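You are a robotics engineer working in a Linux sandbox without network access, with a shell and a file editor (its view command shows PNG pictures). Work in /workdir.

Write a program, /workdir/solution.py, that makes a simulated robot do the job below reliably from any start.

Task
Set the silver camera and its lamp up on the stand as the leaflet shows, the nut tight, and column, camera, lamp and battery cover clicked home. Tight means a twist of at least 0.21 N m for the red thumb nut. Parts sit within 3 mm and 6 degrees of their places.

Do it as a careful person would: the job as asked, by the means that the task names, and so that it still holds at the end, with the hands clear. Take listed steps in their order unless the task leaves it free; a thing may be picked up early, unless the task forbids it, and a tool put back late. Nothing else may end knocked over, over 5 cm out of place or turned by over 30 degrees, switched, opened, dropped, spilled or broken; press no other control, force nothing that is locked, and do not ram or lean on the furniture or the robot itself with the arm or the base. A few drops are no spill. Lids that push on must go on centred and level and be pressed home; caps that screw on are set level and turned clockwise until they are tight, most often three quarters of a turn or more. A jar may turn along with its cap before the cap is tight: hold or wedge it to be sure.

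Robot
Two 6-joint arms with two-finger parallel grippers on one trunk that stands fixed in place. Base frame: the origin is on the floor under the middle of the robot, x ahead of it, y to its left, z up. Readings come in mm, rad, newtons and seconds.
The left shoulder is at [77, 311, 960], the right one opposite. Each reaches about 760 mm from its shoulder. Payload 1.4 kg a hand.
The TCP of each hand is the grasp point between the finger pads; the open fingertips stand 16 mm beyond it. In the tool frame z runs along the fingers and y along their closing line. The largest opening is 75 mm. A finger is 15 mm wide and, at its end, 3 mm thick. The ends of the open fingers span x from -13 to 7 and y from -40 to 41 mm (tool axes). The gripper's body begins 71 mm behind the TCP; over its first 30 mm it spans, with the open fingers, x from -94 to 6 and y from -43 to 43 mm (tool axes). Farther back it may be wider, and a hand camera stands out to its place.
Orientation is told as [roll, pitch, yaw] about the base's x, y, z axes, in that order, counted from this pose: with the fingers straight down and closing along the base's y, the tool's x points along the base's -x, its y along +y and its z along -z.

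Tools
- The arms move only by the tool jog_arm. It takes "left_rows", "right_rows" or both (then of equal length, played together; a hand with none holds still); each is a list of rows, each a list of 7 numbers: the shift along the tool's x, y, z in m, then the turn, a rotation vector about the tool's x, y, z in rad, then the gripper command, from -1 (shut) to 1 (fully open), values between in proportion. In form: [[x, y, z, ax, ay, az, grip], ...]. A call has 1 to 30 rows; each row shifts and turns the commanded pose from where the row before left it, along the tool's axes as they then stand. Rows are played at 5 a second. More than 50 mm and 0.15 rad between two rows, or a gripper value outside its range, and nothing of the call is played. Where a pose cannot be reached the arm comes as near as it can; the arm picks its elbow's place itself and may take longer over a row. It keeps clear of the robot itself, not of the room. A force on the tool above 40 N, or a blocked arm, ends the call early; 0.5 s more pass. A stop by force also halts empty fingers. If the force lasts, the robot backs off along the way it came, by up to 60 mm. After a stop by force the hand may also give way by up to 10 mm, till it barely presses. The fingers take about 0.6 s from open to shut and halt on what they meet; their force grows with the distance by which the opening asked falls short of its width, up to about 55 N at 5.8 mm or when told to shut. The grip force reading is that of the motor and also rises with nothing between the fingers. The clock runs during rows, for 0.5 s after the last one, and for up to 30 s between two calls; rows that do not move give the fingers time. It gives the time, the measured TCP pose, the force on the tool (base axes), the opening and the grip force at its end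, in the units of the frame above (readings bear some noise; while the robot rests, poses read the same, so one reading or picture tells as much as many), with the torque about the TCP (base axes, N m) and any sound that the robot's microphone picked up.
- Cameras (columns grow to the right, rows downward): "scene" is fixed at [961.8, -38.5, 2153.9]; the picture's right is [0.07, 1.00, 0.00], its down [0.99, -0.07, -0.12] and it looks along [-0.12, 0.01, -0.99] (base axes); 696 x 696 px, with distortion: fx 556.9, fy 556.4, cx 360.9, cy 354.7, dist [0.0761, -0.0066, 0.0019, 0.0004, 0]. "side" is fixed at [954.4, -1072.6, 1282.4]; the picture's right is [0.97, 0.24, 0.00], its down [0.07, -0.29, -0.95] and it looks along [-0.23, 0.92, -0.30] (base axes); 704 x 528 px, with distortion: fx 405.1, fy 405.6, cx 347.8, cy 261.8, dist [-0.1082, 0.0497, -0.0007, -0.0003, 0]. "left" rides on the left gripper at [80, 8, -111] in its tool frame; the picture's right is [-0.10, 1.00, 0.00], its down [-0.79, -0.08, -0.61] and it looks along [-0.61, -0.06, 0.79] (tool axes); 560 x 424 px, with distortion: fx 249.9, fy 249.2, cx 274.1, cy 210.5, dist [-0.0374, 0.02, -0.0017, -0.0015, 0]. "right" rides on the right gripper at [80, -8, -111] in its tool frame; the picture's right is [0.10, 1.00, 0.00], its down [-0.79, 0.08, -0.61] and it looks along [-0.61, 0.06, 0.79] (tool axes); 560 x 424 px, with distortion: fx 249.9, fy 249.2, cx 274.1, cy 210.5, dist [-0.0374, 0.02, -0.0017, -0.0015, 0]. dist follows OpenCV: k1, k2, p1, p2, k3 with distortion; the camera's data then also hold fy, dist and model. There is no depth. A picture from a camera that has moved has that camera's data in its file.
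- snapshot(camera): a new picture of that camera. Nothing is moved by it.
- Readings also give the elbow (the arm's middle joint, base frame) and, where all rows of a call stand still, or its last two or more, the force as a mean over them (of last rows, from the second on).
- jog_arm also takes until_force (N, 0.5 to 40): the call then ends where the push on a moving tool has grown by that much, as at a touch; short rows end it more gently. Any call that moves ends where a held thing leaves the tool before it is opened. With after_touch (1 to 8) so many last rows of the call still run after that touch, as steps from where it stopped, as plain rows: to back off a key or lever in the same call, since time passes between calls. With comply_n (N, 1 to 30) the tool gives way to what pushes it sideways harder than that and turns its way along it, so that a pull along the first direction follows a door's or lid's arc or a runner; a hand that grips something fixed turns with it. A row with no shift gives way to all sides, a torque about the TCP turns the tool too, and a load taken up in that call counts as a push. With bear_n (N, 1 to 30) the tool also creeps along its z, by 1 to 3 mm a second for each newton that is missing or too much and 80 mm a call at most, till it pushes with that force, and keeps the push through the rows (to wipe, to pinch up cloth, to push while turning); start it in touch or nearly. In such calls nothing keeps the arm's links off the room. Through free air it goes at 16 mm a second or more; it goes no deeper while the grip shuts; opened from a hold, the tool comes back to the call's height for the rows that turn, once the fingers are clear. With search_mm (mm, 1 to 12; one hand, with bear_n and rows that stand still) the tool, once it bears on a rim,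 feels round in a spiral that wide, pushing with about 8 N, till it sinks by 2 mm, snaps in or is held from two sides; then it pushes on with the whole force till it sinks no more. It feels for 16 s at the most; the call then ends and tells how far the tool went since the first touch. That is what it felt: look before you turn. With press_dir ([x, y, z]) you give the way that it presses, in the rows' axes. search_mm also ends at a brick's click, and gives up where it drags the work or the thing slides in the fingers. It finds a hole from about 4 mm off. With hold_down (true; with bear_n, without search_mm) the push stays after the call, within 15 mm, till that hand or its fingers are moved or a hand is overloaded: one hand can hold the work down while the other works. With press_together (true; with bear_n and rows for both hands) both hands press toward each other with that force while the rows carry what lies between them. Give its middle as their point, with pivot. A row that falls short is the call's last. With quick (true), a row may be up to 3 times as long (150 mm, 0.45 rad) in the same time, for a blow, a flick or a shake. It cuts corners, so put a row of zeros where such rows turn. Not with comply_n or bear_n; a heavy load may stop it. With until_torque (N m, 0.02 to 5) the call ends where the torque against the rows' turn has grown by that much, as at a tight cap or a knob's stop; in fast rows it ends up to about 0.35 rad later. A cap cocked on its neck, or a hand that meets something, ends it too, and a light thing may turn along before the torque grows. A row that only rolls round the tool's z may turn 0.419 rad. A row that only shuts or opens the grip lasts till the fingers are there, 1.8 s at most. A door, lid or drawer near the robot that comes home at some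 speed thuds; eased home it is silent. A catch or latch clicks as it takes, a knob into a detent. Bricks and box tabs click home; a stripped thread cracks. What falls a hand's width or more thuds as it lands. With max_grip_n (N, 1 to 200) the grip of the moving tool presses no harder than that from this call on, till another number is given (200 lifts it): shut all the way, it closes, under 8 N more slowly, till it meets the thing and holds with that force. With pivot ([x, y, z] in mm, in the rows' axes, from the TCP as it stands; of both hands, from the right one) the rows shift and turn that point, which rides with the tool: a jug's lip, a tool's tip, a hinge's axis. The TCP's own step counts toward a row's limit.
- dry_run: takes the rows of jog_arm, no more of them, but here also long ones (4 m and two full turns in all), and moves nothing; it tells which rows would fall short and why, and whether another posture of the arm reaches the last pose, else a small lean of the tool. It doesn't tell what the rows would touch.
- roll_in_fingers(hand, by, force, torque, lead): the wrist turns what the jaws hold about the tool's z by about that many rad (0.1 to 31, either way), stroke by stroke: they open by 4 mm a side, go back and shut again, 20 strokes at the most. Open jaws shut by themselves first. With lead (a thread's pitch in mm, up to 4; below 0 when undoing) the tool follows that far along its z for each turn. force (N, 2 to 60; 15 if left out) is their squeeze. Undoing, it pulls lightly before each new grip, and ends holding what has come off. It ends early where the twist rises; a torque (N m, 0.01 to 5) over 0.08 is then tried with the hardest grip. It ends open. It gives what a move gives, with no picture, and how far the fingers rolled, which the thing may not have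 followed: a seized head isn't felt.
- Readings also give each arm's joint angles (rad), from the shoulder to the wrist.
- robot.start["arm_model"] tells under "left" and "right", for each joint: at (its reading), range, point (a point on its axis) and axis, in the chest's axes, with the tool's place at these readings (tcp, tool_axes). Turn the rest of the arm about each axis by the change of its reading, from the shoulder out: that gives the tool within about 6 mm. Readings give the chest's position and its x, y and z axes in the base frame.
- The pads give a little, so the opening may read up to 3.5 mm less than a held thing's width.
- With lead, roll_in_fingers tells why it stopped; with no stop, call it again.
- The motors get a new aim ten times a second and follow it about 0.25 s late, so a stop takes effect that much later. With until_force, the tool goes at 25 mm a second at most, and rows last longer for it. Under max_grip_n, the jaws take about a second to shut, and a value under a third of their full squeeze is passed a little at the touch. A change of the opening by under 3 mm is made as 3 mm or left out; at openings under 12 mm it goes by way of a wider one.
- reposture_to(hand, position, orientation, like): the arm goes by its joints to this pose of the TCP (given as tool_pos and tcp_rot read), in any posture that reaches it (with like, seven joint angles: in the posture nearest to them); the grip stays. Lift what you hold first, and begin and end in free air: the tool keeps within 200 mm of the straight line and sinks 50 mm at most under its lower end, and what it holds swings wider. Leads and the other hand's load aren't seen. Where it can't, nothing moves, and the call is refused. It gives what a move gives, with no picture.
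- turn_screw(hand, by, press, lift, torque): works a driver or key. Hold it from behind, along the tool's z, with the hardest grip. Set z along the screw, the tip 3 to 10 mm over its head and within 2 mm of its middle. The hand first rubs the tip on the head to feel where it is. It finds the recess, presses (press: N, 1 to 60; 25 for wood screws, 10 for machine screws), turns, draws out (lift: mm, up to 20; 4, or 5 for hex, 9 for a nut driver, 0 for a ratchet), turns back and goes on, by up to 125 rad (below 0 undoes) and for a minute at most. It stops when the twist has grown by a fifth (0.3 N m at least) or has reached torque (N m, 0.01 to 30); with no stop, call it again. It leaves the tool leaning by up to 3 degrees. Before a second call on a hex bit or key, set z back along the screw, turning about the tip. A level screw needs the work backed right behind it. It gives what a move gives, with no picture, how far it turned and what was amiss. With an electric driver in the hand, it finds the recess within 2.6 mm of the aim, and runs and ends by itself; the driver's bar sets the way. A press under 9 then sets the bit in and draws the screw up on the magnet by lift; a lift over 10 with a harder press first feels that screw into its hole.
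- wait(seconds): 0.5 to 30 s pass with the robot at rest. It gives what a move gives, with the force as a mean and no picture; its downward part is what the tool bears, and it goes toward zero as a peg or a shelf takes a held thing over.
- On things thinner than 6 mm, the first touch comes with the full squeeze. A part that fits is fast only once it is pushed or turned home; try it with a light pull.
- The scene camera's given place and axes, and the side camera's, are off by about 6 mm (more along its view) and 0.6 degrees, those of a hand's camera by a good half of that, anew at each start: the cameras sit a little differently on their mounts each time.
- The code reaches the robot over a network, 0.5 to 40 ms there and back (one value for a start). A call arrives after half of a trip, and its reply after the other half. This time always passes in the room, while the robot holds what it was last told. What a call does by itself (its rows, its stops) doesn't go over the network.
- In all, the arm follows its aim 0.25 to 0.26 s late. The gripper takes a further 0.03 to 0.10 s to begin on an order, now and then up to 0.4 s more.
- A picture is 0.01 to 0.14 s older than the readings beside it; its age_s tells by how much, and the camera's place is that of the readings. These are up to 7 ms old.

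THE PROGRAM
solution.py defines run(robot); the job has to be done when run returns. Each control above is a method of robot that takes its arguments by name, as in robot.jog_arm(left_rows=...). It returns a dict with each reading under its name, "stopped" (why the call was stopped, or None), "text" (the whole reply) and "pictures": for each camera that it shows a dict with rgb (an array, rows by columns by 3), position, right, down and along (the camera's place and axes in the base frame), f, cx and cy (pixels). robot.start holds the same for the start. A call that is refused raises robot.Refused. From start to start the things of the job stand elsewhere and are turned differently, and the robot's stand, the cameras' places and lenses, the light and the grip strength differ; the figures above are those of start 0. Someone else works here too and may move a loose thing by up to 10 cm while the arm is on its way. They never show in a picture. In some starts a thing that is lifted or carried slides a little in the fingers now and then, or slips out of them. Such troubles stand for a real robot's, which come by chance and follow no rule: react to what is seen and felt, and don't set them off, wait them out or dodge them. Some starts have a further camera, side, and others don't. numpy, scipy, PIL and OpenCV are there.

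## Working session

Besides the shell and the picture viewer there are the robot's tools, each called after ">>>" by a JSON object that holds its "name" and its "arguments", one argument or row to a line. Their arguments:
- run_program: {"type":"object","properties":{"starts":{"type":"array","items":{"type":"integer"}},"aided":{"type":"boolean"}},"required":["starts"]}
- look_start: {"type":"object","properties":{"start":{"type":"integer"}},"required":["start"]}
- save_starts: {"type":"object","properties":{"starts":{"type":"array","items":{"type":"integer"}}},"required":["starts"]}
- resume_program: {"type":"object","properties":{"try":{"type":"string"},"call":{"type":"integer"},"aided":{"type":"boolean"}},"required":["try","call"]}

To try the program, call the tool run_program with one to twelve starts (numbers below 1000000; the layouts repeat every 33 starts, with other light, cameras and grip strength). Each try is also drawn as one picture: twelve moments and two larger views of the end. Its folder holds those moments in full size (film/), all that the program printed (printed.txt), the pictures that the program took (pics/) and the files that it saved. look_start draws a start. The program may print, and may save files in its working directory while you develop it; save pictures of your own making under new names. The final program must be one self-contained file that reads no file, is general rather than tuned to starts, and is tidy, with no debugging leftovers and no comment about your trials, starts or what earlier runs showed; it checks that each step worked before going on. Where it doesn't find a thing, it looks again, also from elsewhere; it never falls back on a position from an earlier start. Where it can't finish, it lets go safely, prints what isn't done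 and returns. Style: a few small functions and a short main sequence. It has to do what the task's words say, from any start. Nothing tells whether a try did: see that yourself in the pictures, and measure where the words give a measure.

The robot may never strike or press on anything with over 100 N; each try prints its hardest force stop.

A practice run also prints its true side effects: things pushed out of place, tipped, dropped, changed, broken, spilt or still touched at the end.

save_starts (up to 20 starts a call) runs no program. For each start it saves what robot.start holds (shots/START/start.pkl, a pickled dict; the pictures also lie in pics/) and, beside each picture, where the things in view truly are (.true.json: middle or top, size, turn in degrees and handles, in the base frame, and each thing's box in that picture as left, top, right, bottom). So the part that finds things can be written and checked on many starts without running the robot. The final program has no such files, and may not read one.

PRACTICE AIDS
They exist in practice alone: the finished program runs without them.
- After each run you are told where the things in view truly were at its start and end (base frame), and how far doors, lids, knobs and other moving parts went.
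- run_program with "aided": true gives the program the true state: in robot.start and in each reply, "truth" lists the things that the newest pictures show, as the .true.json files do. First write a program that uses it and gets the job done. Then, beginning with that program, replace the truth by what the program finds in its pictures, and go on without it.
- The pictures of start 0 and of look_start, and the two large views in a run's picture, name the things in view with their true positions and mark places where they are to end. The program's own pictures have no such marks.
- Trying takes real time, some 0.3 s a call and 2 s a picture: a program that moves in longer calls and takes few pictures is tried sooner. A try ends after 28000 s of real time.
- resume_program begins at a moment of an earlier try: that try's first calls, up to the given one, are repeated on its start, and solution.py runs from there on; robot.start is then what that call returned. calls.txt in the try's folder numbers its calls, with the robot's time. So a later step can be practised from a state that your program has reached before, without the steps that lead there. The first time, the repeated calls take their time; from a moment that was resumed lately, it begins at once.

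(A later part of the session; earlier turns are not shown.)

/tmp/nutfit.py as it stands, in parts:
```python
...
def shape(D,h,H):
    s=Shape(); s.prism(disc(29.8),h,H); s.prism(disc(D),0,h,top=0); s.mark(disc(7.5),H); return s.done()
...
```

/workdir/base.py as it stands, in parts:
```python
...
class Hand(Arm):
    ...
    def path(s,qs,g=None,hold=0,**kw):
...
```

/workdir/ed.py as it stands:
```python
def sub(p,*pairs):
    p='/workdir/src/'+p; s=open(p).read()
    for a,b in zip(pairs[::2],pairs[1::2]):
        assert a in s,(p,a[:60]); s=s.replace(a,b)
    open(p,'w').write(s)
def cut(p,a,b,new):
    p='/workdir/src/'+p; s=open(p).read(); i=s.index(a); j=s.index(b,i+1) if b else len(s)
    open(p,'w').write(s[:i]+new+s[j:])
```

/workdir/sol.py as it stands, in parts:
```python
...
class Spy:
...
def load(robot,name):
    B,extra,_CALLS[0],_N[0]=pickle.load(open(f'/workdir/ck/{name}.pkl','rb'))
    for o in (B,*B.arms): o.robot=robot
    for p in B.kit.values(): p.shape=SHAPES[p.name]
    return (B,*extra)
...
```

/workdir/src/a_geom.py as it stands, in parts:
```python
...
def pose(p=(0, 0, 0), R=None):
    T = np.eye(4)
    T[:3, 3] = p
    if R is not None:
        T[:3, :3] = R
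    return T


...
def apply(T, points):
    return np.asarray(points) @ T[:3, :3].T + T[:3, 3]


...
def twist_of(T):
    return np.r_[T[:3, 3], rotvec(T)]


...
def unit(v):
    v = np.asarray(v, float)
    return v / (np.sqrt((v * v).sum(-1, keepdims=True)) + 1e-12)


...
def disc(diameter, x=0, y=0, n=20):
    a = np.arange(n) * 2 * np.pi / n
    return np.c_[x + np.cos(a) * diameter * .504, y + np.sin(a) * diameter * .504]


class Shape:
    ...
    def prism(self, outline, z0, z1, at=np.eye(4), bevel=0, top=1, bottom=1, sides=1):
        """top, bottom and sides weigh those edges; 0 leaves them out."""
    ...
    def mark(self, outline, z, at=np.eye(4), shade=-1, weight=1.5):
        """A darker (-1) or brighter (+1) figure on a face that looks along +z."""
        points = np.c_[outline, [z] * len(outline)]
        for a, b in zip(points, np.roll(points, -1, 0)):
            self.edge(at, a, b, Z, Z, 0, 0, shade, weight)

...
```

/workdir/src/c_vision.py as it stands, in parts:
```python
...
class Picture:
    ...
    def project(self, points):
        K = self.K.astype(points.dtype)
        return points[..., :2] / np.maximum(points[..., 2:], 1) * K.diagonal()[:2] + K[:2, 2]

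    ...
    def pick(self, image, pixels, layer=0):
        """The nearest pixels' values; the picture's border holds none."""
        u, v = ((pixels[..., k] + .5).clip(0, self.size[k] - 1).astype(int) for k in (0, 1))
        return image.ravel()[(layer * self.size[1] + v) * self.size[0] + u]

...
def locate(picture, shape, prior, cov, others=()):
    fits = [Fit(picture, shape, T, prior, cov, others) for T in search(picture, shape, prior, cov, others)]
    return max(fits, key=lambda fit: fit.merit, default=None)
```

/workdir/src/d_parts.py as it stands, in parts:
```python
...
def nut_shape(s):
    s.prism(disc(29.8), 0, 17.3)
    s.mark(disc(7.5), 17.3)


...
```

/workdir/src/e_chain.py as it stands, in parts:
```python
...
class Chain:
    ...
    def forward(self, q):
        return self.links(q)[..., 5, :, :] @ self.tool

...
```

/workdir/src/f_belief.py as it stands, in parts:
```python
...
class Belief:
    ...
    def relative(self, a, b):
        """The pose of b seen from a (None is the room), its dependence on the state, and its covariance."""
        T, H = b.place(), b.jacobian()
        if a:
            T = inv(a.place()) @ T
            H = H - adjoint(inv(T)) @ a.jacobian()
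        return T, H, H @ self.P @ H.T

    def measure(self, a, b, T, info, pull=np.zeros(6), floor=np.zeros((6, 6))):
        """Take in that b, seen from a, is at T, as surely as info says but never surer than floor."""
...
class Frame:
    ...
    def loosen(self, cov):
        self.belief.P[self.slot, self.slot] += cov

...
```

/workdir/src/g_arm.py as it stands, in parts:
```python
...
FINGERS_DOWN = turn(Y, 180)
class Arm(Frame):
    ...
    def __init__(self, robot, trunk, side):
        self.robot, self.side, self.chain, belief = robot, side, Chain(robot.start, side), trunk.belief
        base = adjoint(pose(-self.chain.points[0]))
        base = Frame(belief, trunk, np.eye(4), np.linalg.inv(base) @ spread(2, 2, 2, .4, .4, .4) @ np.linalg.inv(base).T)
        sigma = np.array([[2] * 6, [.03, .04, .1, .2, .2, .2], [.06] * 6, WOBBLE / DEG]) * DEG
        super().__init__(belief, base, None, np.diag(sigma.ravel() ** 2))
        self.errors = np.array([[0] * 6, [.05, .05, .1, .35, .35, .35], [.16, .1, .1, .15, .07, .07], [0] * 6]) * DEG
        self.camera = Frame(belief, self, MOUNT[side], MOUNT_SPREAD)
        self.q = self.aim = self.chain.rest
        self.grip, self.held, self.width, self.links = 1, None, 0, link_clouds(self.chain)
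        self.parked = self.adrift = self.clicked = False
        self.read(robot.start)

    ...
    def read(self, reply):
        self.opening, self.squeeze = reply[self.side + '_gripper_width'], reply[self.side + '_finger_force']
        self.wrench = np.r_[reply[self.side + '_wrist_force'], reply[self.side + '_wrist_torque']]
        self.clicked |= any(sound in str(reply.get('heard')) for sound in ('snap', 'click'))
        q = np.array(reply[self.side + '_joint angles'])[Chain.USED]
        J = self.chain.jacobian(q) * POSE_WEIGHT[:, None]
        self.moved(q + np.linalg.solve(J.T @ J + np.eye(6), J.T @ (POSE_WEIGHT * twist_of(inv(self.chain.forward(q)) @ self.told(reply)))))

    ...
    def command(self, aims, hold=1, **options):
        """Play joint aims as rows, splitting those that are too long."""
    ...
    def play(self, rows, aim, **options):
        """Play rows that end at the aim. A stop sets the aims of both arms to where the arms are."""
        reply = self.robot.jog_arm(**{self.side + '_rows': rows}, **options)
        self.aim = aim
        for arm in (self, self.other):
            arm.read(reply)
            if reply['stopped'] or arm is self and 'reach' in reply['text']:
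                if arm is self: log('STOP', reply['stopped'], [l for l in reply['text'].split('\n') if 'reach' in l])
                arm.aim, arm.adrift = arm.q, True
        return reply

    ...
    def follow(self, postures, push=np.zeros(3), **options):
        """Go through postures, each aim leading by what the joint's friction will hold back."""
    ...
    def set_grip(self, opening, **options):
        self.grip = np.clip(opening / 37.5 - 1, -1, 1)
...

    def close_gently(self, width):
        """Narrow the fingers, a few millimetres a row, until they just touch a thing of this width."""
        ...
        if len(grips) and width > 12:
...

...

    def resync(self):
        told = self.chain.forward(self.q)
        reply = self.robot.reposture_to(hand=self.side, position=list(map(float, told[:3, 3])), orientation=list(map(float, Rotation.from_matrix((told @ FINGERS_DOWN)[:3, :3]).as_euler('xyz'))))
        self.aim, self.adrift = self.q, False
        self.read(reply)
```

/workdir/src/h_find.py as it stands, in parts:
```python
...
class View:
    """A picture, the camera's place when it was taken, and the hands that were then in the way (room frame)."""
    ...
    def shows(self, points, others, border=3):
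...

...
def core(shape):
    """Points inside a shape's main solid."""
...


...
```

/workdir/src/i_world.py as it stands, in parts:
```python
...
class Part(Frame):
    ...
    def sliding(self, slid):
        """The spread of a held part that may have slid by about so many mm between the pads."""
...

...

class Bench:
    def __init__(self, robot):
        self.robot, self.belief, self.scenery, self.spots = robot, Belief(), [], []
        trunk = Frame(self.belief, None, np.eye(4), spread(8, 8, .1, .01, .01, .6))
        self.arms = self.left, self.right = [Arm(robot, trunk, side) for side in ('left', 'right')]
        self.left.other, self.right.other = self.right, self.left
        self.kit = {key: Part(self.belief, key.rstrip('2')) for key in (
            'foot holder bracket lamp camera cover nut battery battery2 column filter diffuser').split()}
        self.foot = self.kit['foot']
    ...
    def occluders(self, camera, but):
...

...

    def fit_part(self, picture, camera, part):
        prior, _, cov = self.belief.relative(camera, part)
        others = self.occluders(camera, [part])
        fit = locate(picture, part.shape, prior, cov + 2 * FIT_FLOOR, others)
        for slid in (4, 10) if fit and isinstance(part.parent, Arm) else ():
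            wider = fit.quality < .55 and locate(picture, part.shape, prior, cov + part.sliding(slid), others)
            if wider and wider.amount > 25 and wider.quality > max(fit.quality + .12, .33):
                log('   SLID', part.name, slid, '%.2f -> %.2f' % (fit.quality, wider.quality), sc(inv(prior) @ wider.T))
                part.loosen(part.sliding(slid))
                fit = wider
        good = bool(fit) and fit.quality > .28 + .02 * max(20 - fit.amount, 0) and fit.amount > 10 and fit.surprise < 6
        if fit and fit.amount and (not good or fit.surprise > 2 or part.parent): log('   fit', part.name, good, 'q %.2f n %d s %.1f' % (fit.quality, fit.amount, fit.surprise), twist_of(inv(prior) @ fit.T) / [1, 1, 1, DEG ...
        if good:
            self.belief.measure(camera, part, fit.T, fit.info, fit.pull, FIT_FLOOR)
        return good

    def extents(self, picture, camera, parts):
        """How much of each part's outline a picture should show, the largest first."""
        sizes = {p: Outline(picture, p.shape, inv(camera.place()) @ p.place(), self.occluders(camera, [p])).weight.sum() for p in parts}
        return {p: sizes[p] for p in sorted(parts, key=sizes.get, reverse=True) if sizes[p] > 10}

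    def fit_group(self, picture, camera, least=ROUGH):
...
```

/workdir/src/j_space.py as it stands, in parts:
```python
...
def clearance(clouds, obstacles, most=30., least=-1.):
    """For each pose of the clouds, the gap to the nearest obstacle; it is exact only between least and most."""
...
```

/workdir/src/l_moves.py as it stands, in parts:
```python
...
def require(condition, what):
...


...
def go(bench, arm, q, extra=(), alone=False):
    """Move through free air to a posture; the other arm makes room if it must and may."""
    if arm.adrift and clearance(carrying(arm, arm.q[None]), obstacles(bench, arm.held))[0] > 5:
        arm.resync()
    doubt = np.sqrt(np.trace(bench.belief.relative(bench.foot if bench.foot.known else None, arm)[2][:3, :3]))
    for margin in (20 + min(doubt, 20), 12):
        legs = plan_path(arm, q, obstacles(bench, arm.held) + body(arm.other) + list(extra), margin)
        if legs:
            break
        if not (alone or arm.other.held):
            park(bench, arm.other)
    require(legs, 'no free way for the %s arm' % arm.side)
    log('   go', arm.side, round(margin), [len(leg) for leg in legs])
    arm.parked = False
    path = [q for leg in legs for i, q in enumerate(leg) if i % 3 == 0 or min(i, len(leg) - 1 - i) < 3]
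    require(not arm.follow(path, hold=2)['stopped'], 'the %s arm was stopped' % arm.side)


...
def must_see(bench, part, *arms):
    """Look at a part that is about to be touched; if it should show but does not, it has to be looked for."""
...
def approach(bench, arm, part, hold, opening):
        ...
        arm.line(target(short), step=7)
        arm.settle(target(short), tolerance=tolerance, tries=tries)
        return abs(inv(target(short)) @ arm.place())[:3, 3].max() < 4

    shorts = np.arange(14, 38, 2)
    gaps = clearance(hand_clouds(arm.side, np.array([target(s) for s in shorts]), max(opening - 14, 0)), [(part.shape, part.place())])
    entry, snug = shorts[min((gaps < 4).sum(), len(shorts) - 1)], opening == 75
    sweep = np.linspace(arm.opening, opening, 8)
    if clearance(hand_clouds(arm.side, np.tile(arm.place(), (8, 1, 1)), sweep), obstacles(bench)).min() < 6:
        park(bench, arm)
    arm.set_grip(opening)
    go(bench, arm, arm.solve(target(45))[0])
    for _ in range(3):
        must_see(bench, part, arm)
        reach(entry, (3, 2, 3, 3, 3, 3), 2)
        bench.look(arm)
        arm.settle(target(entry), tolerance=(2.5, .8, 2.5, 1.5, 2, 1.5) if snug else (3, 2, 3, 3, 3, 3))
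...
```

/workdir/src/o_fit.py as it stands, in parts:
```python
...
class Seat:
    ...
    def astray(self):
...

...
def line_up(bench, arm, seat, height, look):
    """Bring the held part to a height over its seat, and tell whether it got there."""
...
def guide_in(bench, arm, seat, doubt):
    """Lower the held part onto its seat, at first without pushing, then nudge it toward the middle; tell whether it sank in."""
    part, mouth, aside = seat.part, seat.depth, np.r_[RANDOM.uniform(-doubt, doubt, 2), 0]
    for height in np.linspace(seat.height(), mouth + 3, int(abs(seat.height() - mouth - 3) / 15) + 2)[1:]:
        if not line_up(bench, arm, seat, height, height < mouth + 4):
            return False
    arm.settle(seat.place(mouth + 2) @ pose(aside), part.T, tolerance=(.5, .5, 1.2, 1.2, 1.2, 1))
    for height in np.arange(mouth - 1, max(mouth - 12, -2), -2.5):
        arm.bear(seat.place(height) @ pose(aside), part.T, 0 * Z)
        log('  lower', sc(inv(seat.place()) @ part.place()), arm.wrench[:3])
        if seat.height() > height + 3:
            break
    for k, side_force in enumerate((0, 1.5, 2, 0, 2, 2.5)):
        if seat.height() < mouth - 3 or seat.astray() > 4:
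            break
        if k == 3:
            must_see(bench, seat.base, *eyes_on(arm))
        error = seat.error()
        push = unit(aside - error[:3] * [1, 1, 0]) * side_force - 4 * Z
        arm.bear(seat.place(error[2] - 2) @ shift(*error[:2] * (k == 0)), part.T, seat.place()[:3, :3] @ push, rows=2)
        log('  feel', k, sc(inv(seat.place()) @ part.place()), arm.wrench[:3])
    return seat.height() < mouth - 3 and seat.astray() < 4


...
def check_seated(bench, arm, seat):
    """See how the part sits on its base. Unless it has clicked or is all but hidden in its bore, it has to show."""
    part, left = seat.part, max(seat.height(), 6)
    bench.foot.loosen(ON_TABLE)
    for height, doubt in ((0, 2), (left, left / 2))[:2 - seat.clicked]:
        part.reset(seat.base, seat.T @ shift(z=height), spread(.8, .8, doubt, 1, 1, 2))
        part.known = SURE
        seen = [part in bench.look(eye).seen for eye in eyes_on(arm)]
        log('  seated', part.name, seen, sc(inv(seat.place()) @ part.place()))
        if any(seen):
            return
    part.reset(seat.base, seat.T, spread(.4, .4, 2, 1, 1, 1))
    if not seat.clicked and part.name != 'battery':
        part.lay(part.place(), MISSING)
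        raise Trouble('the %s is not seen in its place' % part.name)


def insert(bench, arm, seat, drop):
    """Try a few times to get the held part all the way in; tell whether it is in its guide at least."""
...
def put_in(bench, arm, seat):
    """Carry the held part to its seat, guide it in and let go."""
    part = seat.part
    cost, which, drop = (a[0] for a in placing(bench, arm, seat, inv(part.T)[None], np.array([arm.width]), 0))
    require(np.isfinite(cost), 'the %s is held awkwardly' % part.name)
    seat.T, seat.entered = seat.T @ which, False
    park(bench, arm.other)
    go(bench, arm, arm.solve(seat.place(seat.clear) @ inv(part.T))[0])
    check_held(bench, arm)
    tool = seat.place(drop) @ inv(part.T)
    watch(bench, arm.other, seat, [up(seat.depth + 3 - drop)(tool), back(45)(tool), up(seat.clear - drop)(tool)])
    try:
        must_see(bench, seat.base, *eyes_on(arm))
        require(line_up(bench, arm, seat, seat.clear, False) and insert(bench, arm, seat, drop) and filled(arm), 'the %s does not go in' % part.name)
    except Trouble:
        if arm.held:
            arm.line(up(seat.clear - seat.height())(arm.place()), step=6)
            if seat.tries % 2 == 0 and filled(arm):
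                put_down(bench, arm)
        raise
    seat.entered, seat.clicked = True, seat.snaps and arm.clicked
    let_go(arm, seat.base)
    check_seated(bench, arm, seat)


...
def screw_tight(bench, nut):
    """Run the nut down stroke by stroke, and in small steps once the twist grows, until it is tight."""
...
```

View /workdir/v/a.png

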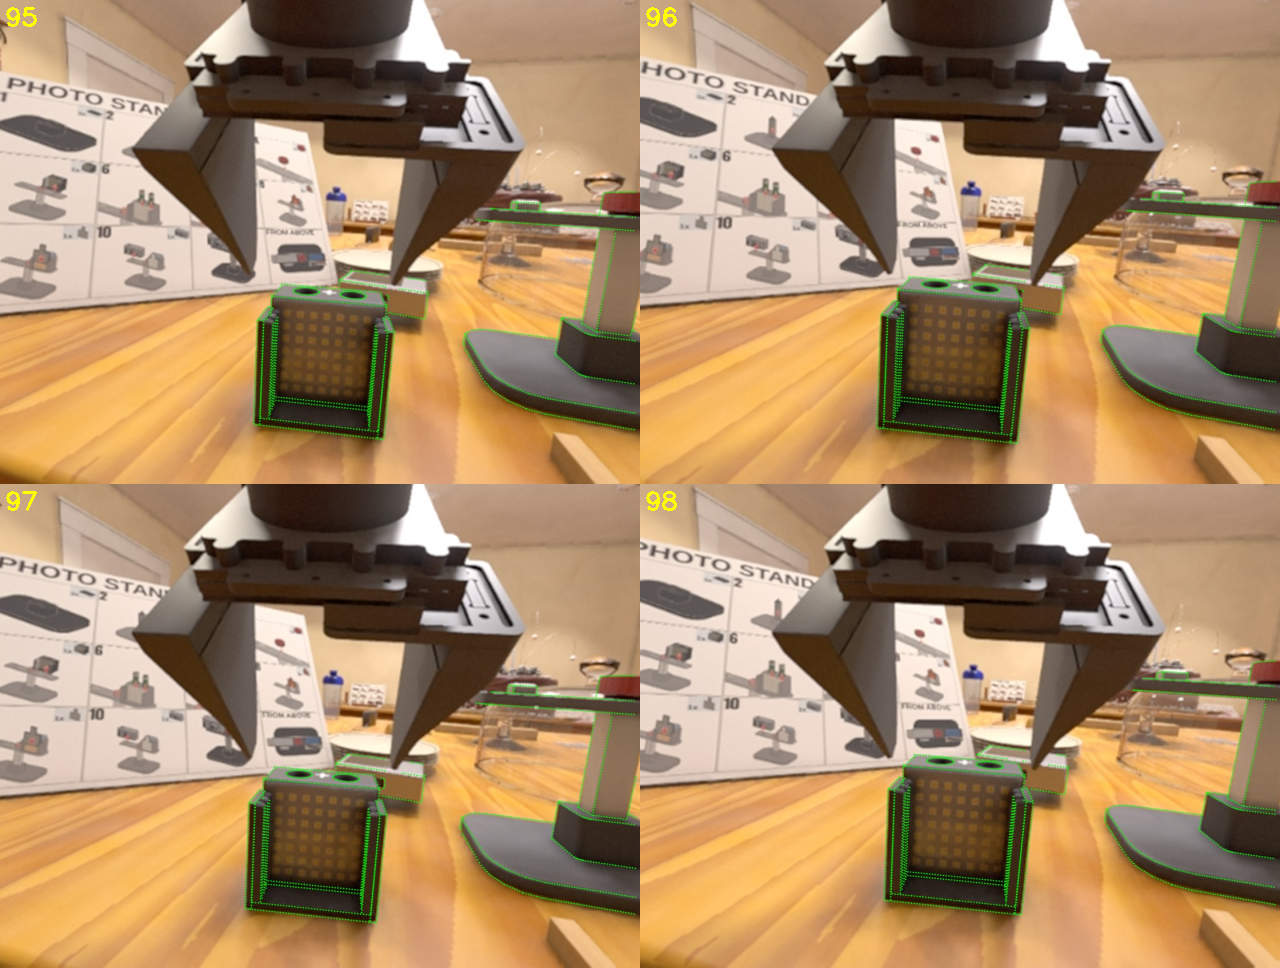

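```bash
cd /workdir && grep -n "STOP\|\] jog_arm\|reposture" runs/047_start20/log.txt | cut -c1-330 | head -14; sed -n '586,596p' runs/047_start20/calls.txt | cut -c1-200
```

```text
182:  [91] jog_arm ['stopped in row 5 (left hand): the held thing left the tool; the commanded pose is now the measured one']
183:STOP stopped in row 5 (left hand): the held thing left the tool; the commanded pose is now the measured one []
227:  [120] jog_arm ['stopped in row 5 (right hand): the held thing left the tool; the commanded pose is now the measured one']
228:STOP stopped in row 5 (right hand): the held thing left the tool; the commanded pose is now the measured one []
269:  [158] jog_arm ['heard: snap']
825:  [835] jog_arm ['heard: snap']
1348:  [1144] jog_arm ['stopped in row 11 (right hand): the arm was blocked; the commanded pose is now the measured one']
1349:STOP stopped in row 11 (right hand): the arm was blocked; the commanded pose is now the measured one []
1416:  [1200] jog_arm ['right hand out of reach, approached as far as the arm can: row 1 (row 1: joint 4 at its end (1 is at the shoulder); short by 10.0 mm and 0.035 rad)']
1417:STOP None ['right hand out of reach, approached as far as the arm can: row 1 (row 1: joint 4 at its end (1 is at the shoulder); short by 10.0 mm and 0.035 rad)']
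1451:  [1218] jog_arm ['stopped in row 1 (left hand): the held thing left the tool; the commanded pose is now the measured one']
1452:STOP stopped in row 1 (left hand): the held thing left the tool; the commanded pose is now the measured one []
1780:  [1370] jog_arm ['heard: thud']
586 1062.4 s jog_arm
587 1063.3 s jog_arm
588 1064.3 s jog_arm
589 1065.2 s jog_arm
590 1066.1 s jog_arm
591 1067.9 s jog_arm
592 1069.7 s jog_arm
593 1071.7 s jog_arm
594 1077.2 s jog_arm
595 1077.2 s snapshot
596 1079.5 s jog_arm
```

```bash
cd /workdir && grep reposture runs/047_start20/calls.txt | head; cat > solution.py <<'E'
import sys,re; sys.path.insert(0,"/workdir")
from sol import *
def run(robot):
    B=Bench(robot); L,R=B.left,B.right
    def probe(tag):
        out=[]
        for a in (L,R):
            for d in ([-1.2,0,0],[0,0,1.2]):
                t=robot.dry_run(**{a.side+'_rows':[d+[0,0,0,1]]})['text']; out.append(re.findall(r'short by ([\d.]+)',t)[:1])
        print(tag,out)
    probe('start'); L.resync(); probe('L resync'); R.resync(); probe('R resync')
    q0=R.aim.copy()
    R.follow([R.q+.1,R.q+.2]); R.command([q0]); probe('R out and back')
    L.resync(); probe('L resync')
    L.command([L.aim+.05]); L.command([L.aim-.05]); probe('L jog')
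    R.set_grip(30); probe('R grip'); R.close_gently(20); R.set_grip(0,max_grip_n=30); probe('R shut'); R.set_grip(42); probe('R open')
    for k in range(20):
        R.command([q0+np.random.uniform(-.25,.25,6)],hold=0)
    R.command([q0]); probe('R 20 moves')
    robot.wait(seconds=20); probe('wait')
E
```

```text
95 302.4 s reposture_to
110 340.3 s reposture_to
124 373.1 s reposture_to
127 379.1 s reposture_to
1186 1898.4 s reposture_to
1203 1935.3 s reposture_to
1220 1968.8 s reposture_to
1222 1975.6 s reposture_to
```

>>> {"name": "run_program", "arguments": {
  "starts": [20]
}}

```text
start 20: the program ran to its end; ended at 65 s after 77 calls; force stops 0; side effects: none; picture: runs/048_start20/film.png
truly, at the start (base frame, mm): photo stand foot middle [541.0, -84.0, 782.0], turned -90.0 degrees; camera bracket middle [429.0, -98.0, 782.0], turned -85.0 degrees; green battery middle [504.0, -441.0, 785.0], turned 43.0 degrees; green battery middle [584.0, -198.0, 785.0], turned 98.0 degrees; amber filter middle [432.0, -274.0, 807.0], turned -86.0 degrees; white diffuser middle [441.0, -364.0, 816.0], turned -86.0 degrees; square column middle [512.0, -254.0, 831.0], turned -86.0 degrees; red thumb nut middle [405.0, 36.0, 768.0], turned 7.0 degrees; silver camera middle [624.0, 85.0, 782.0], turned 84.0 degrees; black photo lamp middle [451.0, 116.0, 795.0], turned -81.0 degrees; blue battery cover middle [550.0, 73.0, 766.0], turned -114.0 degrees; photo stand leaflet middle [655.0, 378.0, 893.0], turned -48.0 degrees; camera parts holder middle [471.0, -317.0, 771.0], turned -86.0 degrees; blue washing bowl middle [590.0, -580.0, 801.0], turned 0.0 degrees
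truly, at the end (base frame, mm): photo stand foot middle [541.0, -84.0, 782.0], turned -90.0 degrees; camera bracket middle [429.0, -98.0, 782.0], turned -85.0 degrees; green battery middle [504.0, -441.0, 785.0], turned 43.0 degrees; green battery middle [584.0, -198.0, 785.0], turned 98.0 degrees; amber filter middle [432.0, -274.0, 807.0], turned -86.0 degrees; white diffuser middle [441.0, -364.0, 816.0], turned -86.0 degrees; square column middle [512.0, -254.0, 831.0], turned -86.0 degrees; red thumb nut middle [405.0, 36.0, 768.0], turned 7.0 degrees; silver camera middle [624.0, 85.0, 782.0], turned 84.0 degrees; black photo lamp middle [451.0, 116.0, 795.0], turned -81.0 degrees; blue battery cover middle [550.0, 73.0, 766.0], turned -114.0 degrees; photo stand leaflet middle [655.0, 378.0, 893.0], turned -48.0 degrees; camera parts holder middle [471.0, -317.0, 771.0], turned -86.0 degrees; blue washing bowl middle [590.0, -580.0, 801.0], turned 0.0 degrees
start [['1061.0'], ['574.0'], ['1110.0'], ['527.0']]
L resync [['1061.0'], ['574.0'], ['1110.0'], ['527.0']]
R resync [['1061.0'], ['574.0'], ['1110.0'], ['527.0']]
R out and back [['1061.0'], ['574.0'], ['1111.0'], ['526.0']]
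L resync [['1061.0'], ['574.0'], ['1111.0'], ['526.0']]
L jog [['1061.0'], ['574.0'], ['1111.0'], ['526.0']]
R grip [['1061.0'], ['574.0'], ['1111.0'], ['526.0']]
R shut [['1061.0'], ['574.0'], ['1111.0'], ['526.0']]
R open [['1061.0'], ['574.0'], ['1111.0'], ['526.0']]
R 20 moves [['1061.0'], ['574.0'], ['1111.0'], ['526.0']]
wait [['1061.0'], ['574.0'], ['1111.0'], ['526.0']]
```

```bash
cd /workdir && cat > solution.py <<'E'
import sys,re; sys.path.insert(0,"/workdir")
import sol
from sol import *
def run(robot):
    robot=Spy(robot); B,seats,k=load(robot,'047_20_4'); L,R=B.left,B.right
    def probe(tag):
        out=[]
        for a in (L,R):
            for d in ([-1.2,0,0],[0,0,1.2],[0,1.2,0]):
                t=robot.dry_run(**{a.side+'_rows':[d+[0,0,0,1]]})['text']; out+=re.findall(r'short by ([\d.]+)',t)[:1]
        print(tag,out)
    probe('start')
    for a in (L,R):
        print(a.adrift,(a.aim-a.q)*1000); a.q=a.aim; a.resync(); print((a.aim-a.q)*1000)
    probe('resynced')
E
```

```text
(no output)
```

>>> {"name": "resume_program", "arguments": {
  "try": "047_start20",
  "call": 592
}}

```text
start 20: the program ran to its end; ended at 1072 s after 14 calls; force stops 0; side effects: none; picture: runs/049_start20/film.png
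truly, at the start (base frame, mm): photo stand foot middle [541.0, -84.0, 782.0], turned -90.0 degrees; camera bracket middle [429.0, -98.0, 782.0], turned -85.0 degrees; green battery middle [504.0, -441.0, 785.0], turned 43.0 degrees; green battery middle [584.0, -198.0, 785.0], turned 98.0 degrees; amber filter middle [432.0, -274.0, 807.0], turned -86.0 degrees; white diffuser middle [441.0, -364.0, 816.0], turned -86.0 degrees; square column middle [512.0, -254.0, 831.0], turned -86.0 degrees; red thumb nut middle [405.0, 36.0, 768.0], turned 7.0 degrees; silver camera middle [624.0, 85.0, 782.0], turned 84.0 degrees; black photo lamp middle [451.0, 116.0, 795.0], turned -81.0 degrees; blue battery cover middle [550.0, 73.0, 766.0], turned -114.0 degrees; photo stand leaflet middle [655.0, 378.0, 893.0], turned -48.0 degrees; camera parts holder middle [471.0, -317.0, 771.0], turned -86.0 degrees; blue washing bowl middle [590.0, -580.0, 801.0], turned 0.0 degrees
truly, at the end (base frame, mm): photo stand foot middle [540.0, -85.0, 782.0], turned -90.0 degrees; camera bracket middle [540.0, -85.0, 891.0], turned -89.0 degrees; green battery middle [504.0, -441.0, 785.0], turned 43.0 degrees; green battery middle [584.0, -198.0, 785.0], turned 98.0 degrees; amber filter middle [432.0, -274.0, 807.0], turned -86.0 degrees; white diffuser middle [441.0, -364.0, 816.0], turned -86.0 degrees; square column middle [540.0, -85.0, 837.0], turned -90.0 degrees; red thumb nut middle [540.0, -85.0, 900.0], turned -94.0 degrees; silver camera middle [624.0, 85.0, 782.0], turned 84.0 degrees; black photo lamp middle [451.0, 116.0, 795.0], turned -81.0 degrees; blue battery cover middle [534.0, 148.0, 766.0], turned -97.0 degrees; bracket rest middle [429.0, -98.0, 767.0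], turned -85.0 degrees; camera parts holder middle [471.0, -317.0, 771.0], turned -86.0 degrees; glass cake dome middle [820.0, -230.0, 862.0], turned 0.0 degrees; side plate middle [810.0, 90.0, 789.0], turned -25.0 degrees; side plate middle [810.0, 90.0, 782.0], turned 2.0 degrees
start ['1057.0', '506.0', '919.0', '1069.0', '927.0', '972.0']
False [ 0.53   1.822 -0.86   1.51   1.994 -0.513]
[ 0.507  1.664 -0.919  1.677  2.003 -0.521]
False [  3.243 -36.743  37.207   4.973  13.284  10.144]
[  3.192 -29.778  12.996   4.591  13.224   9.928]
resynced ['1057.0', '506.0', '919.0', '1067.0', '924.0', '967.0']
```

```bash
cd /workdir && grep CHECKPOINT runs/047_start20/log.txt | head -6; cat > solution.py <<'E'
import sys,re; sys.path.insert(0,"/workdir")
import sol
from sol import *
def run(robot):
    raw=robot; robot=Spy(robot); B,seats,k=load(robot,'047_20_3'); last={}
    old=Arm.play
    def probe(a):
        out=[]
        for d in ([1200,0,0],[0,0,1200],[400,-1200,0]):
            FAR=pose(a.chain.points[0]+d)@FINGERS_DOWN
            row=[*map(float,twist_of(inv(a.chain.forward(a.aim))@FAR)*[.001,.001,.001,1,1,1]),1]
            out+=re.findall(r'short by ([\d.]+)',raw.dry_run(**{a.side+'_rows':[row]})['text'])[:1]
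        return [float(x) for x in out]
    n=[0]
    def play(a,rows,aim,**o):
        r=old(a,rows,aim,**o); p=probe(a); n[0]+=1
        if p!=last.get(a.side): print(n[0],a.side,p,sys._getframe(1).f_code.co_name,sys._getframe(2).f_code.co_name,len(rows),a.opening)
        last[a.side]=p
        if n[0]>75: raise SystemExit
        return r
    Arm.play=play
    try: screw_tight(B,B.kit['nut'])
    except SystemExit: pass
E
```

```text
CHECKPOINT 047_20_-1 call 70
CHECKPOINT 047_20_0 call 112
CHECKPOINT 047_20_1 call 163
CHECKPOINT 047_20_2 call 207
CHECKPOINT 047_20_3 call 253
CHECKPOINT 047_20_4 call 592
```

>>> {"name": "resume_program", "arguments": {
  "try": "047_start20",
  "call": 253
}}

```text
start 20: the program ran to its end; ended at 698 s after 311 calls; force stops 0; side effects: ps nut is still touched; picture: runs/050_start20/film.png
truly, at the start (base frame, mm): photo stand foot middle [541.0, -84.0, 782.0], turned -90.0 degrees; camera bracket middle [429.0, -98.0, 782.0], turned -85.0 degrees; green battery middle [504.0, -441.0, 785.0], turned 43.0 degrees; green battery middle [584.0, -198.0, 785.0], turned 98.0 degrees; amber filter middle [432.0, -274.0, 807.0], turned -86.0 degrees; white diffuser middle [441.0, -364.0, 816.0], turned -86.0 degrees; square column middle [512.0, -254.0, 831.0], turned -86.0 degrees; red thumb nut middle [405.0, 36.0, 768.0], turned 7.0 degrees; silver camera middle [624.0, 85.0, 782.0], turned 84.0 degrees; black photo lamp middle [451.0, 116.0, 795.0], turned -81.0 degrees; blue battery cover middle [550.0, 73.0, 766.0], turned -114.0 degrees; photo stand leaflet middle [655.0, 378.0, 893.0], turned -48.0 degrees; camera parts holder middle [471.0, -317.0, 771.0], turned -86.0 degrees; blue washing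 bowl middle [590.0, -580.0, 801.0], turned 0.0 degrees
truly, at the end (base frame, mm): photo stand foot middle [541.0, -84.0, 782.0], turned -90.0 degrees; camera bracket middle [540.0, -84.0, 891.0], turned -88.0 degrees; green battery middle [504.0, -441.0, 785.0], turned 43.0 degrees; green battery middle [584.0, -198.0, 785.0], turned 98.0 degrees; amber filter middle [432.0, -274.0, 807.0], turned -86.0 degrees; white diffuser middle [441.0, -364.0, 816.0], turned -86.0 degrees; square column middle [541.0, -84.0, 837.0], turned -90.0 degrees; red thumb nut middle [540.0, -84.0, 904.0], turned -137.0 degrees; silver camera middle [624.0, 85.0, 782.0], turned 84.0 degrees; black photo lamp middle [451.0, 116.0, 795.0], turned -81.0 degrees; blue battery cover middle [534.0, 148.0, 766.0], turned -97.0 degrees; bracket rest middle [429.0, -98.0, 767.0], turned -85.0 degrees; camera parts holder middle [471.0, -317.0, 771.0], turned -86.0 degrees; glass cake dome middle [820.0, -230.0, 862.0], turned 0.0 degrees; side plate middle [810.0, 90.0, 789.0], turned -25.0 degrees; side plate middle [810.0, 90.0, 782.0], turned 2.0 degrees
8.0] command follow 4 45.7
18 right [646.0, 1063.0, 862.0] command follow 4 45.7
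19 right [668.0, 1099.0, 844.0] command follow 4 45.7
20 right [696.0, 1122.0, 1067.0] command follow 17 45.7
21 right [689.0, 1115.0, 1070.0] command settle 2 45.7
22 right [693.0, 1115.0, 1071.0] command settle 2 45.7
25 right [657.0, 1061.0, 972.0] command follow 5 29.2
26 right [641.0, 1040.0, 918.0] command follow 4 29.2
27 right [638.0, 1041.0, 884.0] command follow 4 29.2
28 right [650.0, 1065.0, 858.0] command follow 4 29.2
29 right [670.0, 1101.0, 840.0] command follow 4 29.2
30 right [664.0, 1093.0, 846.0] command screw_tight 2 29.2
32 right [695.0, 1121.0, 1067.0] command follow 16 42.1
33 right [689.0, 1115.0, 1059.0] command settle 2 42.1
36 right [659.0, 1062.0, 972.0] command follow 4 29.2
37 right [641.0, 1041.0, 920.0] command follow 4 29.2
38 right [638.0, 1040.0, 885.0] command follow 4 29.2
39 right [649.0, 1064.0, 859.0] command follow 4 29.2
40 right [669.0, 1100.0, 842.0] command follow 4 29.2
41 right [663.0, 1092.0, 846.0] command screw_tight 2 29.2
43 right [696.0, 1122.0, 1069.0] command follow 16 42.1
44 right [689.0, 1115.0, 1068.0] command settle 2 42.1
47 right [659.0, 1062.0, 974.0] command follow 4 28.8
48 right [641.0, 1041.0, 921.0] command follow 4 28.8
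49 right [637.0, 1039.0, 886.0] command follow 4 28.8
50 right [650.0, 1064.0, 861.0] command follow 4 28.8
51 right [669.0, 1099.0, 843.0] command follow 4 28.8
52 right [664.0, 1092.0, 847.0] command screw_tight 2 28.8
54 right [697.0, 1125.0, 1071.0] command follow 16 41.8
55 right [691.0, 1116.0, 1071.0] command settle 2 41.8
58 right [660.0, 1063.0, 975.0] command follow 4 28.8
59 right [644.0, 1041.0, 921.0] command follow 4 28.8
60 right [636.0, 1039.0, 887.0] command follow 4 28.8
61 right [649.0, 1063.0, 861.0] command follow 4 28.8
62 right [668.0, 1097.0, 843.0] command follow 4 28.8
63 right [663.0, 1090.0, 848.0] command screw_tight 2 28.8
65 right [699.0, 1127.0, 1071.0] command follow 16 41.8
66 right [697.0, 1124.0, 1070.0] command settle 2 41.8
67 right [694.0, 1123.0, 1069.0] command settle 2 41.8
68 right [698.0, 1123.0, 1058.0] command settle 2 41.8
71 right [661.0, 1064.0, 975.0] command follow 4 28.8
72 right [644.0, 1041.0, 923.0] command follow 4 28.8
73 right [638.0, 1038.0, 887.0] command follow 4 28.8
74 right [649.0, 1063.0, 860.0] command follow 4 28.8
75 right [667.0, 1096.0, 842.0] command follow 4 28.8
76 right [663.0, 1089.0, 847.0] command screw_tight 2 28.8
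```

```bash
cd /workdir && cat ed.py | head -20; python - <<'E'
from ed import *
sub('d_parts',"""    s.prism(disc(29.8), 0, 17.3)
    s.mark(disc(7.5), 17.3)""","""    s.prism(disc(29.8), 3.8, 16.8)
    s.prism(disc(23), 0, 3.8, top=0)
    s.mark(disc(7.5), 16.8)""")
cut('i_world',"    def fit_part(","    def extents(",'''    def fit_part(self, picture, camera, part):
        """Fit a part and tell whether it is there. One picture tells little of its distance; a held part may have slid."""
        prior, _, cov = self.belief.relative(camera, part)
        others, ray = self.occluders(camera, [part]), np.r_[part.shape.middle - inv(prior)[:3, 3], 0, 0, 0]
        along = np.outer(unit(ray), unit(ray))
        fit = locate(picture, part.shape, prior, cov + 2 * FIT_FLOOR, others)
        for slid in (4, 10) if fit and isinstance(part.parent, Arm) else ():
            across = np.linalg.inv(np.linalg.inv(cov + part.sliding(slid)) + along * 25 / slid ** 2)
            wider = fit.quality < .5 and locate(picture, part.shape, prior, across, others)
            if wider and wider.amount > 25 and wider.quality > max(fit.quality + .15, .33) and coloured(picture, part, wider.T, others):
                log('   SLID', part.name, slid, '%.2f -> %.2f' % (fit.quality, wider.quality), sc(inv(prior) @ wider.T))
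                part.loosen(part.sliding(slid))
                fit = wider
        good = (bool(fit) and fit.quality > .28 + .02 * max(20 - fit.amount, 0) and fit.amount > 10 and fit.surprise < 6
                and coloured(picture, part, fit.T, others))
        if fit and fit.amount and (not good or fit.surprise > 2 or part.parent): log('   fit', part.name, good, 'q %.2f n %d s %.1f' % (fit.quality, fit.amount, fit.surprise), twist_of(inv(prior) @ fit.T) / [1, 1, 1, DEG, DEG, DEG])
        if good:
            self.belief.measure(camera, part, fit.T, fit.info, fit.pull, FIT_FLOOR + along * (ray @ ray) * (.2 / part.shape.radius) ** 2)
        return good

''')
sub('i_world',"class Bench:",'''def coloured(picture, part, T, others):
    """Whether a red or blue part, at the pose T in the camera's frame, has its colour in the picture."""
    tone, points = KINDS[part.name].tone, apply(T, core(part.shape))
    points = points[View(picture, np.eye(4), []).shows(points, others)]
    return tone not in ('red', 'blue') or len(points) < 4 or picture.pick(picture.tone(tone), picture.project(points)).mean() > .12


class Bench:''')
sub('l_moves',"if arm.adrift and clearance(","if clearance(")
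sub('g_arm',"self.parked = self.adrift = self.clicked","self.parked = self.clicked","arm.aim, arm.adrift = arm.q, True","arm.aim = arm.q")
cut('g_arm',"    def resync(",None,'''    def resync(self):
        """Rows are relative, so the robot's aim drifts from ours; set both to where the arm is."""
        told = self.chain.forward(self.q) @ FINGERS_DOWN
        self.aim = self.q
        self.read(self.robot.reposture_to(hand=self.side, position=told[:3, 3].tolist(), like=np.insert(self.q, 2, 0).tolist(),
                                          orientation=Rotation.from_matrix(told[:3, :3]).as_euler('xyz').tolist()))
''')
sub('o_fit',"""        bench.foot.loosen(ON_TABLE)
        must_see(bench, nut, arm)""","""        arm.resync()
        bench.foot.loosen(ON_TABLE)
        must_see(bench, nut, arm)""",
"""        require(line_up(bench, arm, seat, seat.clear, False) and insert(""","""        line_up(bench, arm, seat, seat.clear, False)
        require(seat.astray() < 8 and insert(""",
"""        if not line_up(bench, arm, seat, height, height < mouth + 4):
""","""        if not any(line_up(bench, arm, seat, height, height < mouth + 4) for _ in range(2)):
""")
E
grep -n "def resync" -A8 src/g_arm.py | head -3; awk '/==== STEP 7/{p=1} p' runs/047_start20/log.txt | grep -v "fit [^c]\|fit column\|fit camera\|group\|settled\|   go " | cut -c1-120 | sed 's/^ *//' | head -64
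```

```text
def sub(p,*pairs):
    p='/workdir/src/'+p; s=open(p).read()
    for a,b in zip(pairs[::2],pairs[1::2]):
        assert a in s,(p,a[:60]); s=s.replace(a,b)
    open(p,'w').write(s)
def cut(p,a,b,new):
    p='/workdir/src/'+p; s=open(p).read(); i=s.index(a); j=s.index(b,i+1) if b else len(s)
    open(p,'w').write(s[:i]+new+s[j:])
178:    def resync(self):
179-        told = self.chain.forward(self.q)
180-        reply = self.robot.reposture_to(hand=self.side, position=list(map(float, told[:3, 3])), orientation=list(map(float, Rotation.from_matrix((told @ FINGERS_DOWN)[:3, :3]).as_euler('xyz'))))
==== STEP 7 call 975 20:26:23 MB 791
ROUTE cover 2.64 left 26.0 [0.0 0.0 9.3] [0.0 -0.0 -1.0] right 58.0 [0.0 0.0 9.3] [0.0 1.0 0.0]
pic o160 call 979
pic o161 call 983
at grip 14 [0.0 0.1 0.1 -0.1 -0.4 0.1] [0.4 -0.2 -0.1]
gripped cover 25.2 52.9 [-0.8 -0.5 0.4]
fit cover True q 0.70 n 76 s 0.6 [-0.1 -0.3 -0.2 -0.2 0.4 0.4]
pic o162 call 994
fit cover True q 0.61 n 75 s 0.9 [0.5 -0.1 -0.3 -0.1 -2.0 0.1]
pic o163 call 996
fit cover True q 0.40 n 121 s 1.2 [-0.4 0.2 1.1 -0.1 1.1 0.1]
pic o164 call 999
fit cover True q 0.41 n 142 s 1.1 [-0.1 0.2 -0.7 -0.1 0.2 0.1]
pic o165 call 1003
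at grip 22 [0.1 -2.2 0.6 0.4 0.2 0.3] [0.7 1.0 1.0]
gripped cover 57.2 55.3 [1.9 -0.8 2.3]
fit cover True q 0.59 n 222 s 2.3 [0.2 -0.4 0.2 -7.4 -0.7 -0.5]
pic o166 call 1014
TROUBLE the cover is held awkwardly call 1015
fit cover True q 0.61 n 221 s 0.7 [-0.0 0.7 0.5 -0.4 -0.1 -0.1]
pic o167 call 1016
ROUTE cover 2.50 right 58.0 [0.0 -2.5 6.8] [-0.0 1.0 0.1] left 26.0 [0.0 -0.0 9.3] [-0.1 0.0 1.0] right 58.0 [0.0 0.0 9.
fit cover True q 0.61 n 221 s 1.0 [-0.3 0.3 0.1 1.2 -0.1 -0.0]
pic o168 call 1018
fit cover True q 0.62 n 107 s 1.2 [-0.0 -1.5 -0.4 0.3 -0.3 0.5]
pic o169 call 1021
fit cover True q 0.61 n 124 s 1.4 [-0.2 1.2 -0.1 -0.3 0.0 -0.0]
pic o170 call 1024
at grip 20 [0.7 -0.3 -0.2 0.2 -0.1 0.2] [-4.0 3.4 -1.2]
gripped cover 25.9 52.0 [-4.6 2.7 0.1]
fit cover True q 0.63 n 191 s 1.4 [-1.2 -0.2 -0.7 0.7 -3.2 -0.4]
pic o171 call 1031
fit cover True q 0.64 n 191 s 0.4 [-0.1 -0.1 0.1 0.3 -0.1 0.1]
pic o172 call 1034
fit cover True q 0.57 n 61 s 1.4 [1.4 0.5 -0.8 0.0 0.5 0.1]
pic o173 call 1037
fit cover True q 0.51 n 66 s 0.3 [0.085 -0.047 -0.020 0.008 0.042 0.042]
pic o174 call 1041
at grip 22 [0.6 -1.2 1.3 0.2 0.6 1.0] [0.6 -0.1 -0.1]
gripped cover 57.2 53.0 [-1.7 0.2 0.1]
fit cover True q 0.59 n 174 s 1.9 [-0.4 0.2 0.8 -3.2 1.2 0.9]
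pic o175 call 1052
TROUBLE the cover is held awkwardly call 1053
fit cover True q 0.61 n 221 s 0.5 [-0.1 0.4 0.3 0.2 0.1 -0.1]
pic o176 call 1054
ROUTE cover 2.49 right 58.0 [0.3 0.4 7.3] [0.0 1.0 0.0] left 26.0 [0.0 0.0 9.3] [-0.4 0.0 0.9] right 58.0 [0.0 0.0 9.3] 
fit cover True q 0.62 n 220 s 1.0 [-0.1 0.7 0.6 -0.9 0.1 0.0]
pic o177 call 1056
SLID cover 10 0.45 -> 0.57 [0.1 -2.6 -5.4 -5.3 0.5 -0.3]
fit cover True q 0.57 n 81 s 0.5 [0.1 -2.6 -5.4 -5.3 0.5 -0.3]
pic o178 call 1059
fit cover True q 0.59 n 87 s 0.9 [-0.1 0.2 0.9 1.5 -0.1 -0.1]
pic o179 call 1061
at grip 22 [0.9 -0.6 1.2 0.1 0.1 0.3] [0.3 -1.0 1.4]
gripped cover 26.3 51.6 [-0.3 -0.5 0.8]
fit cover True q 0.38 n 173 s 1.1 [1.3 -0.1 0.8 0.2 1.1 0.3]
pic o180 call 1068
fit cover True q 0.37 n 173 s 0.9 [0.8 -0.0 0.2 0.2 1.1 -0.2]
pic o181 call 1071
SLID cover 4 0.23 -> 0.48 [-3.1 0.3 1.1 -0.2 -2.1 -0.1]
fit cover True q 0.48 n 66 s 0.9 [-3.1 0.3 1.1 -0.2 -2.1 -0.1]
pic o182 call 1074
fit cover True q 0.51 n 67 s 1.1 [-0.2 0.1 0.5 -0.2 0.2 0.0]
pic o183 call 1078Traceback (most recent call last):
  File "<stdin>", line 2, in <module>
  File "/workdir/ed.py", line 2, in sub
    p='/workdir/src/'+p; s=open(p).read()
                           ~~~~^^^
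FileNotFoundError: [Errno 2] No such file or directory: '/workdir/src/d_parts'
```

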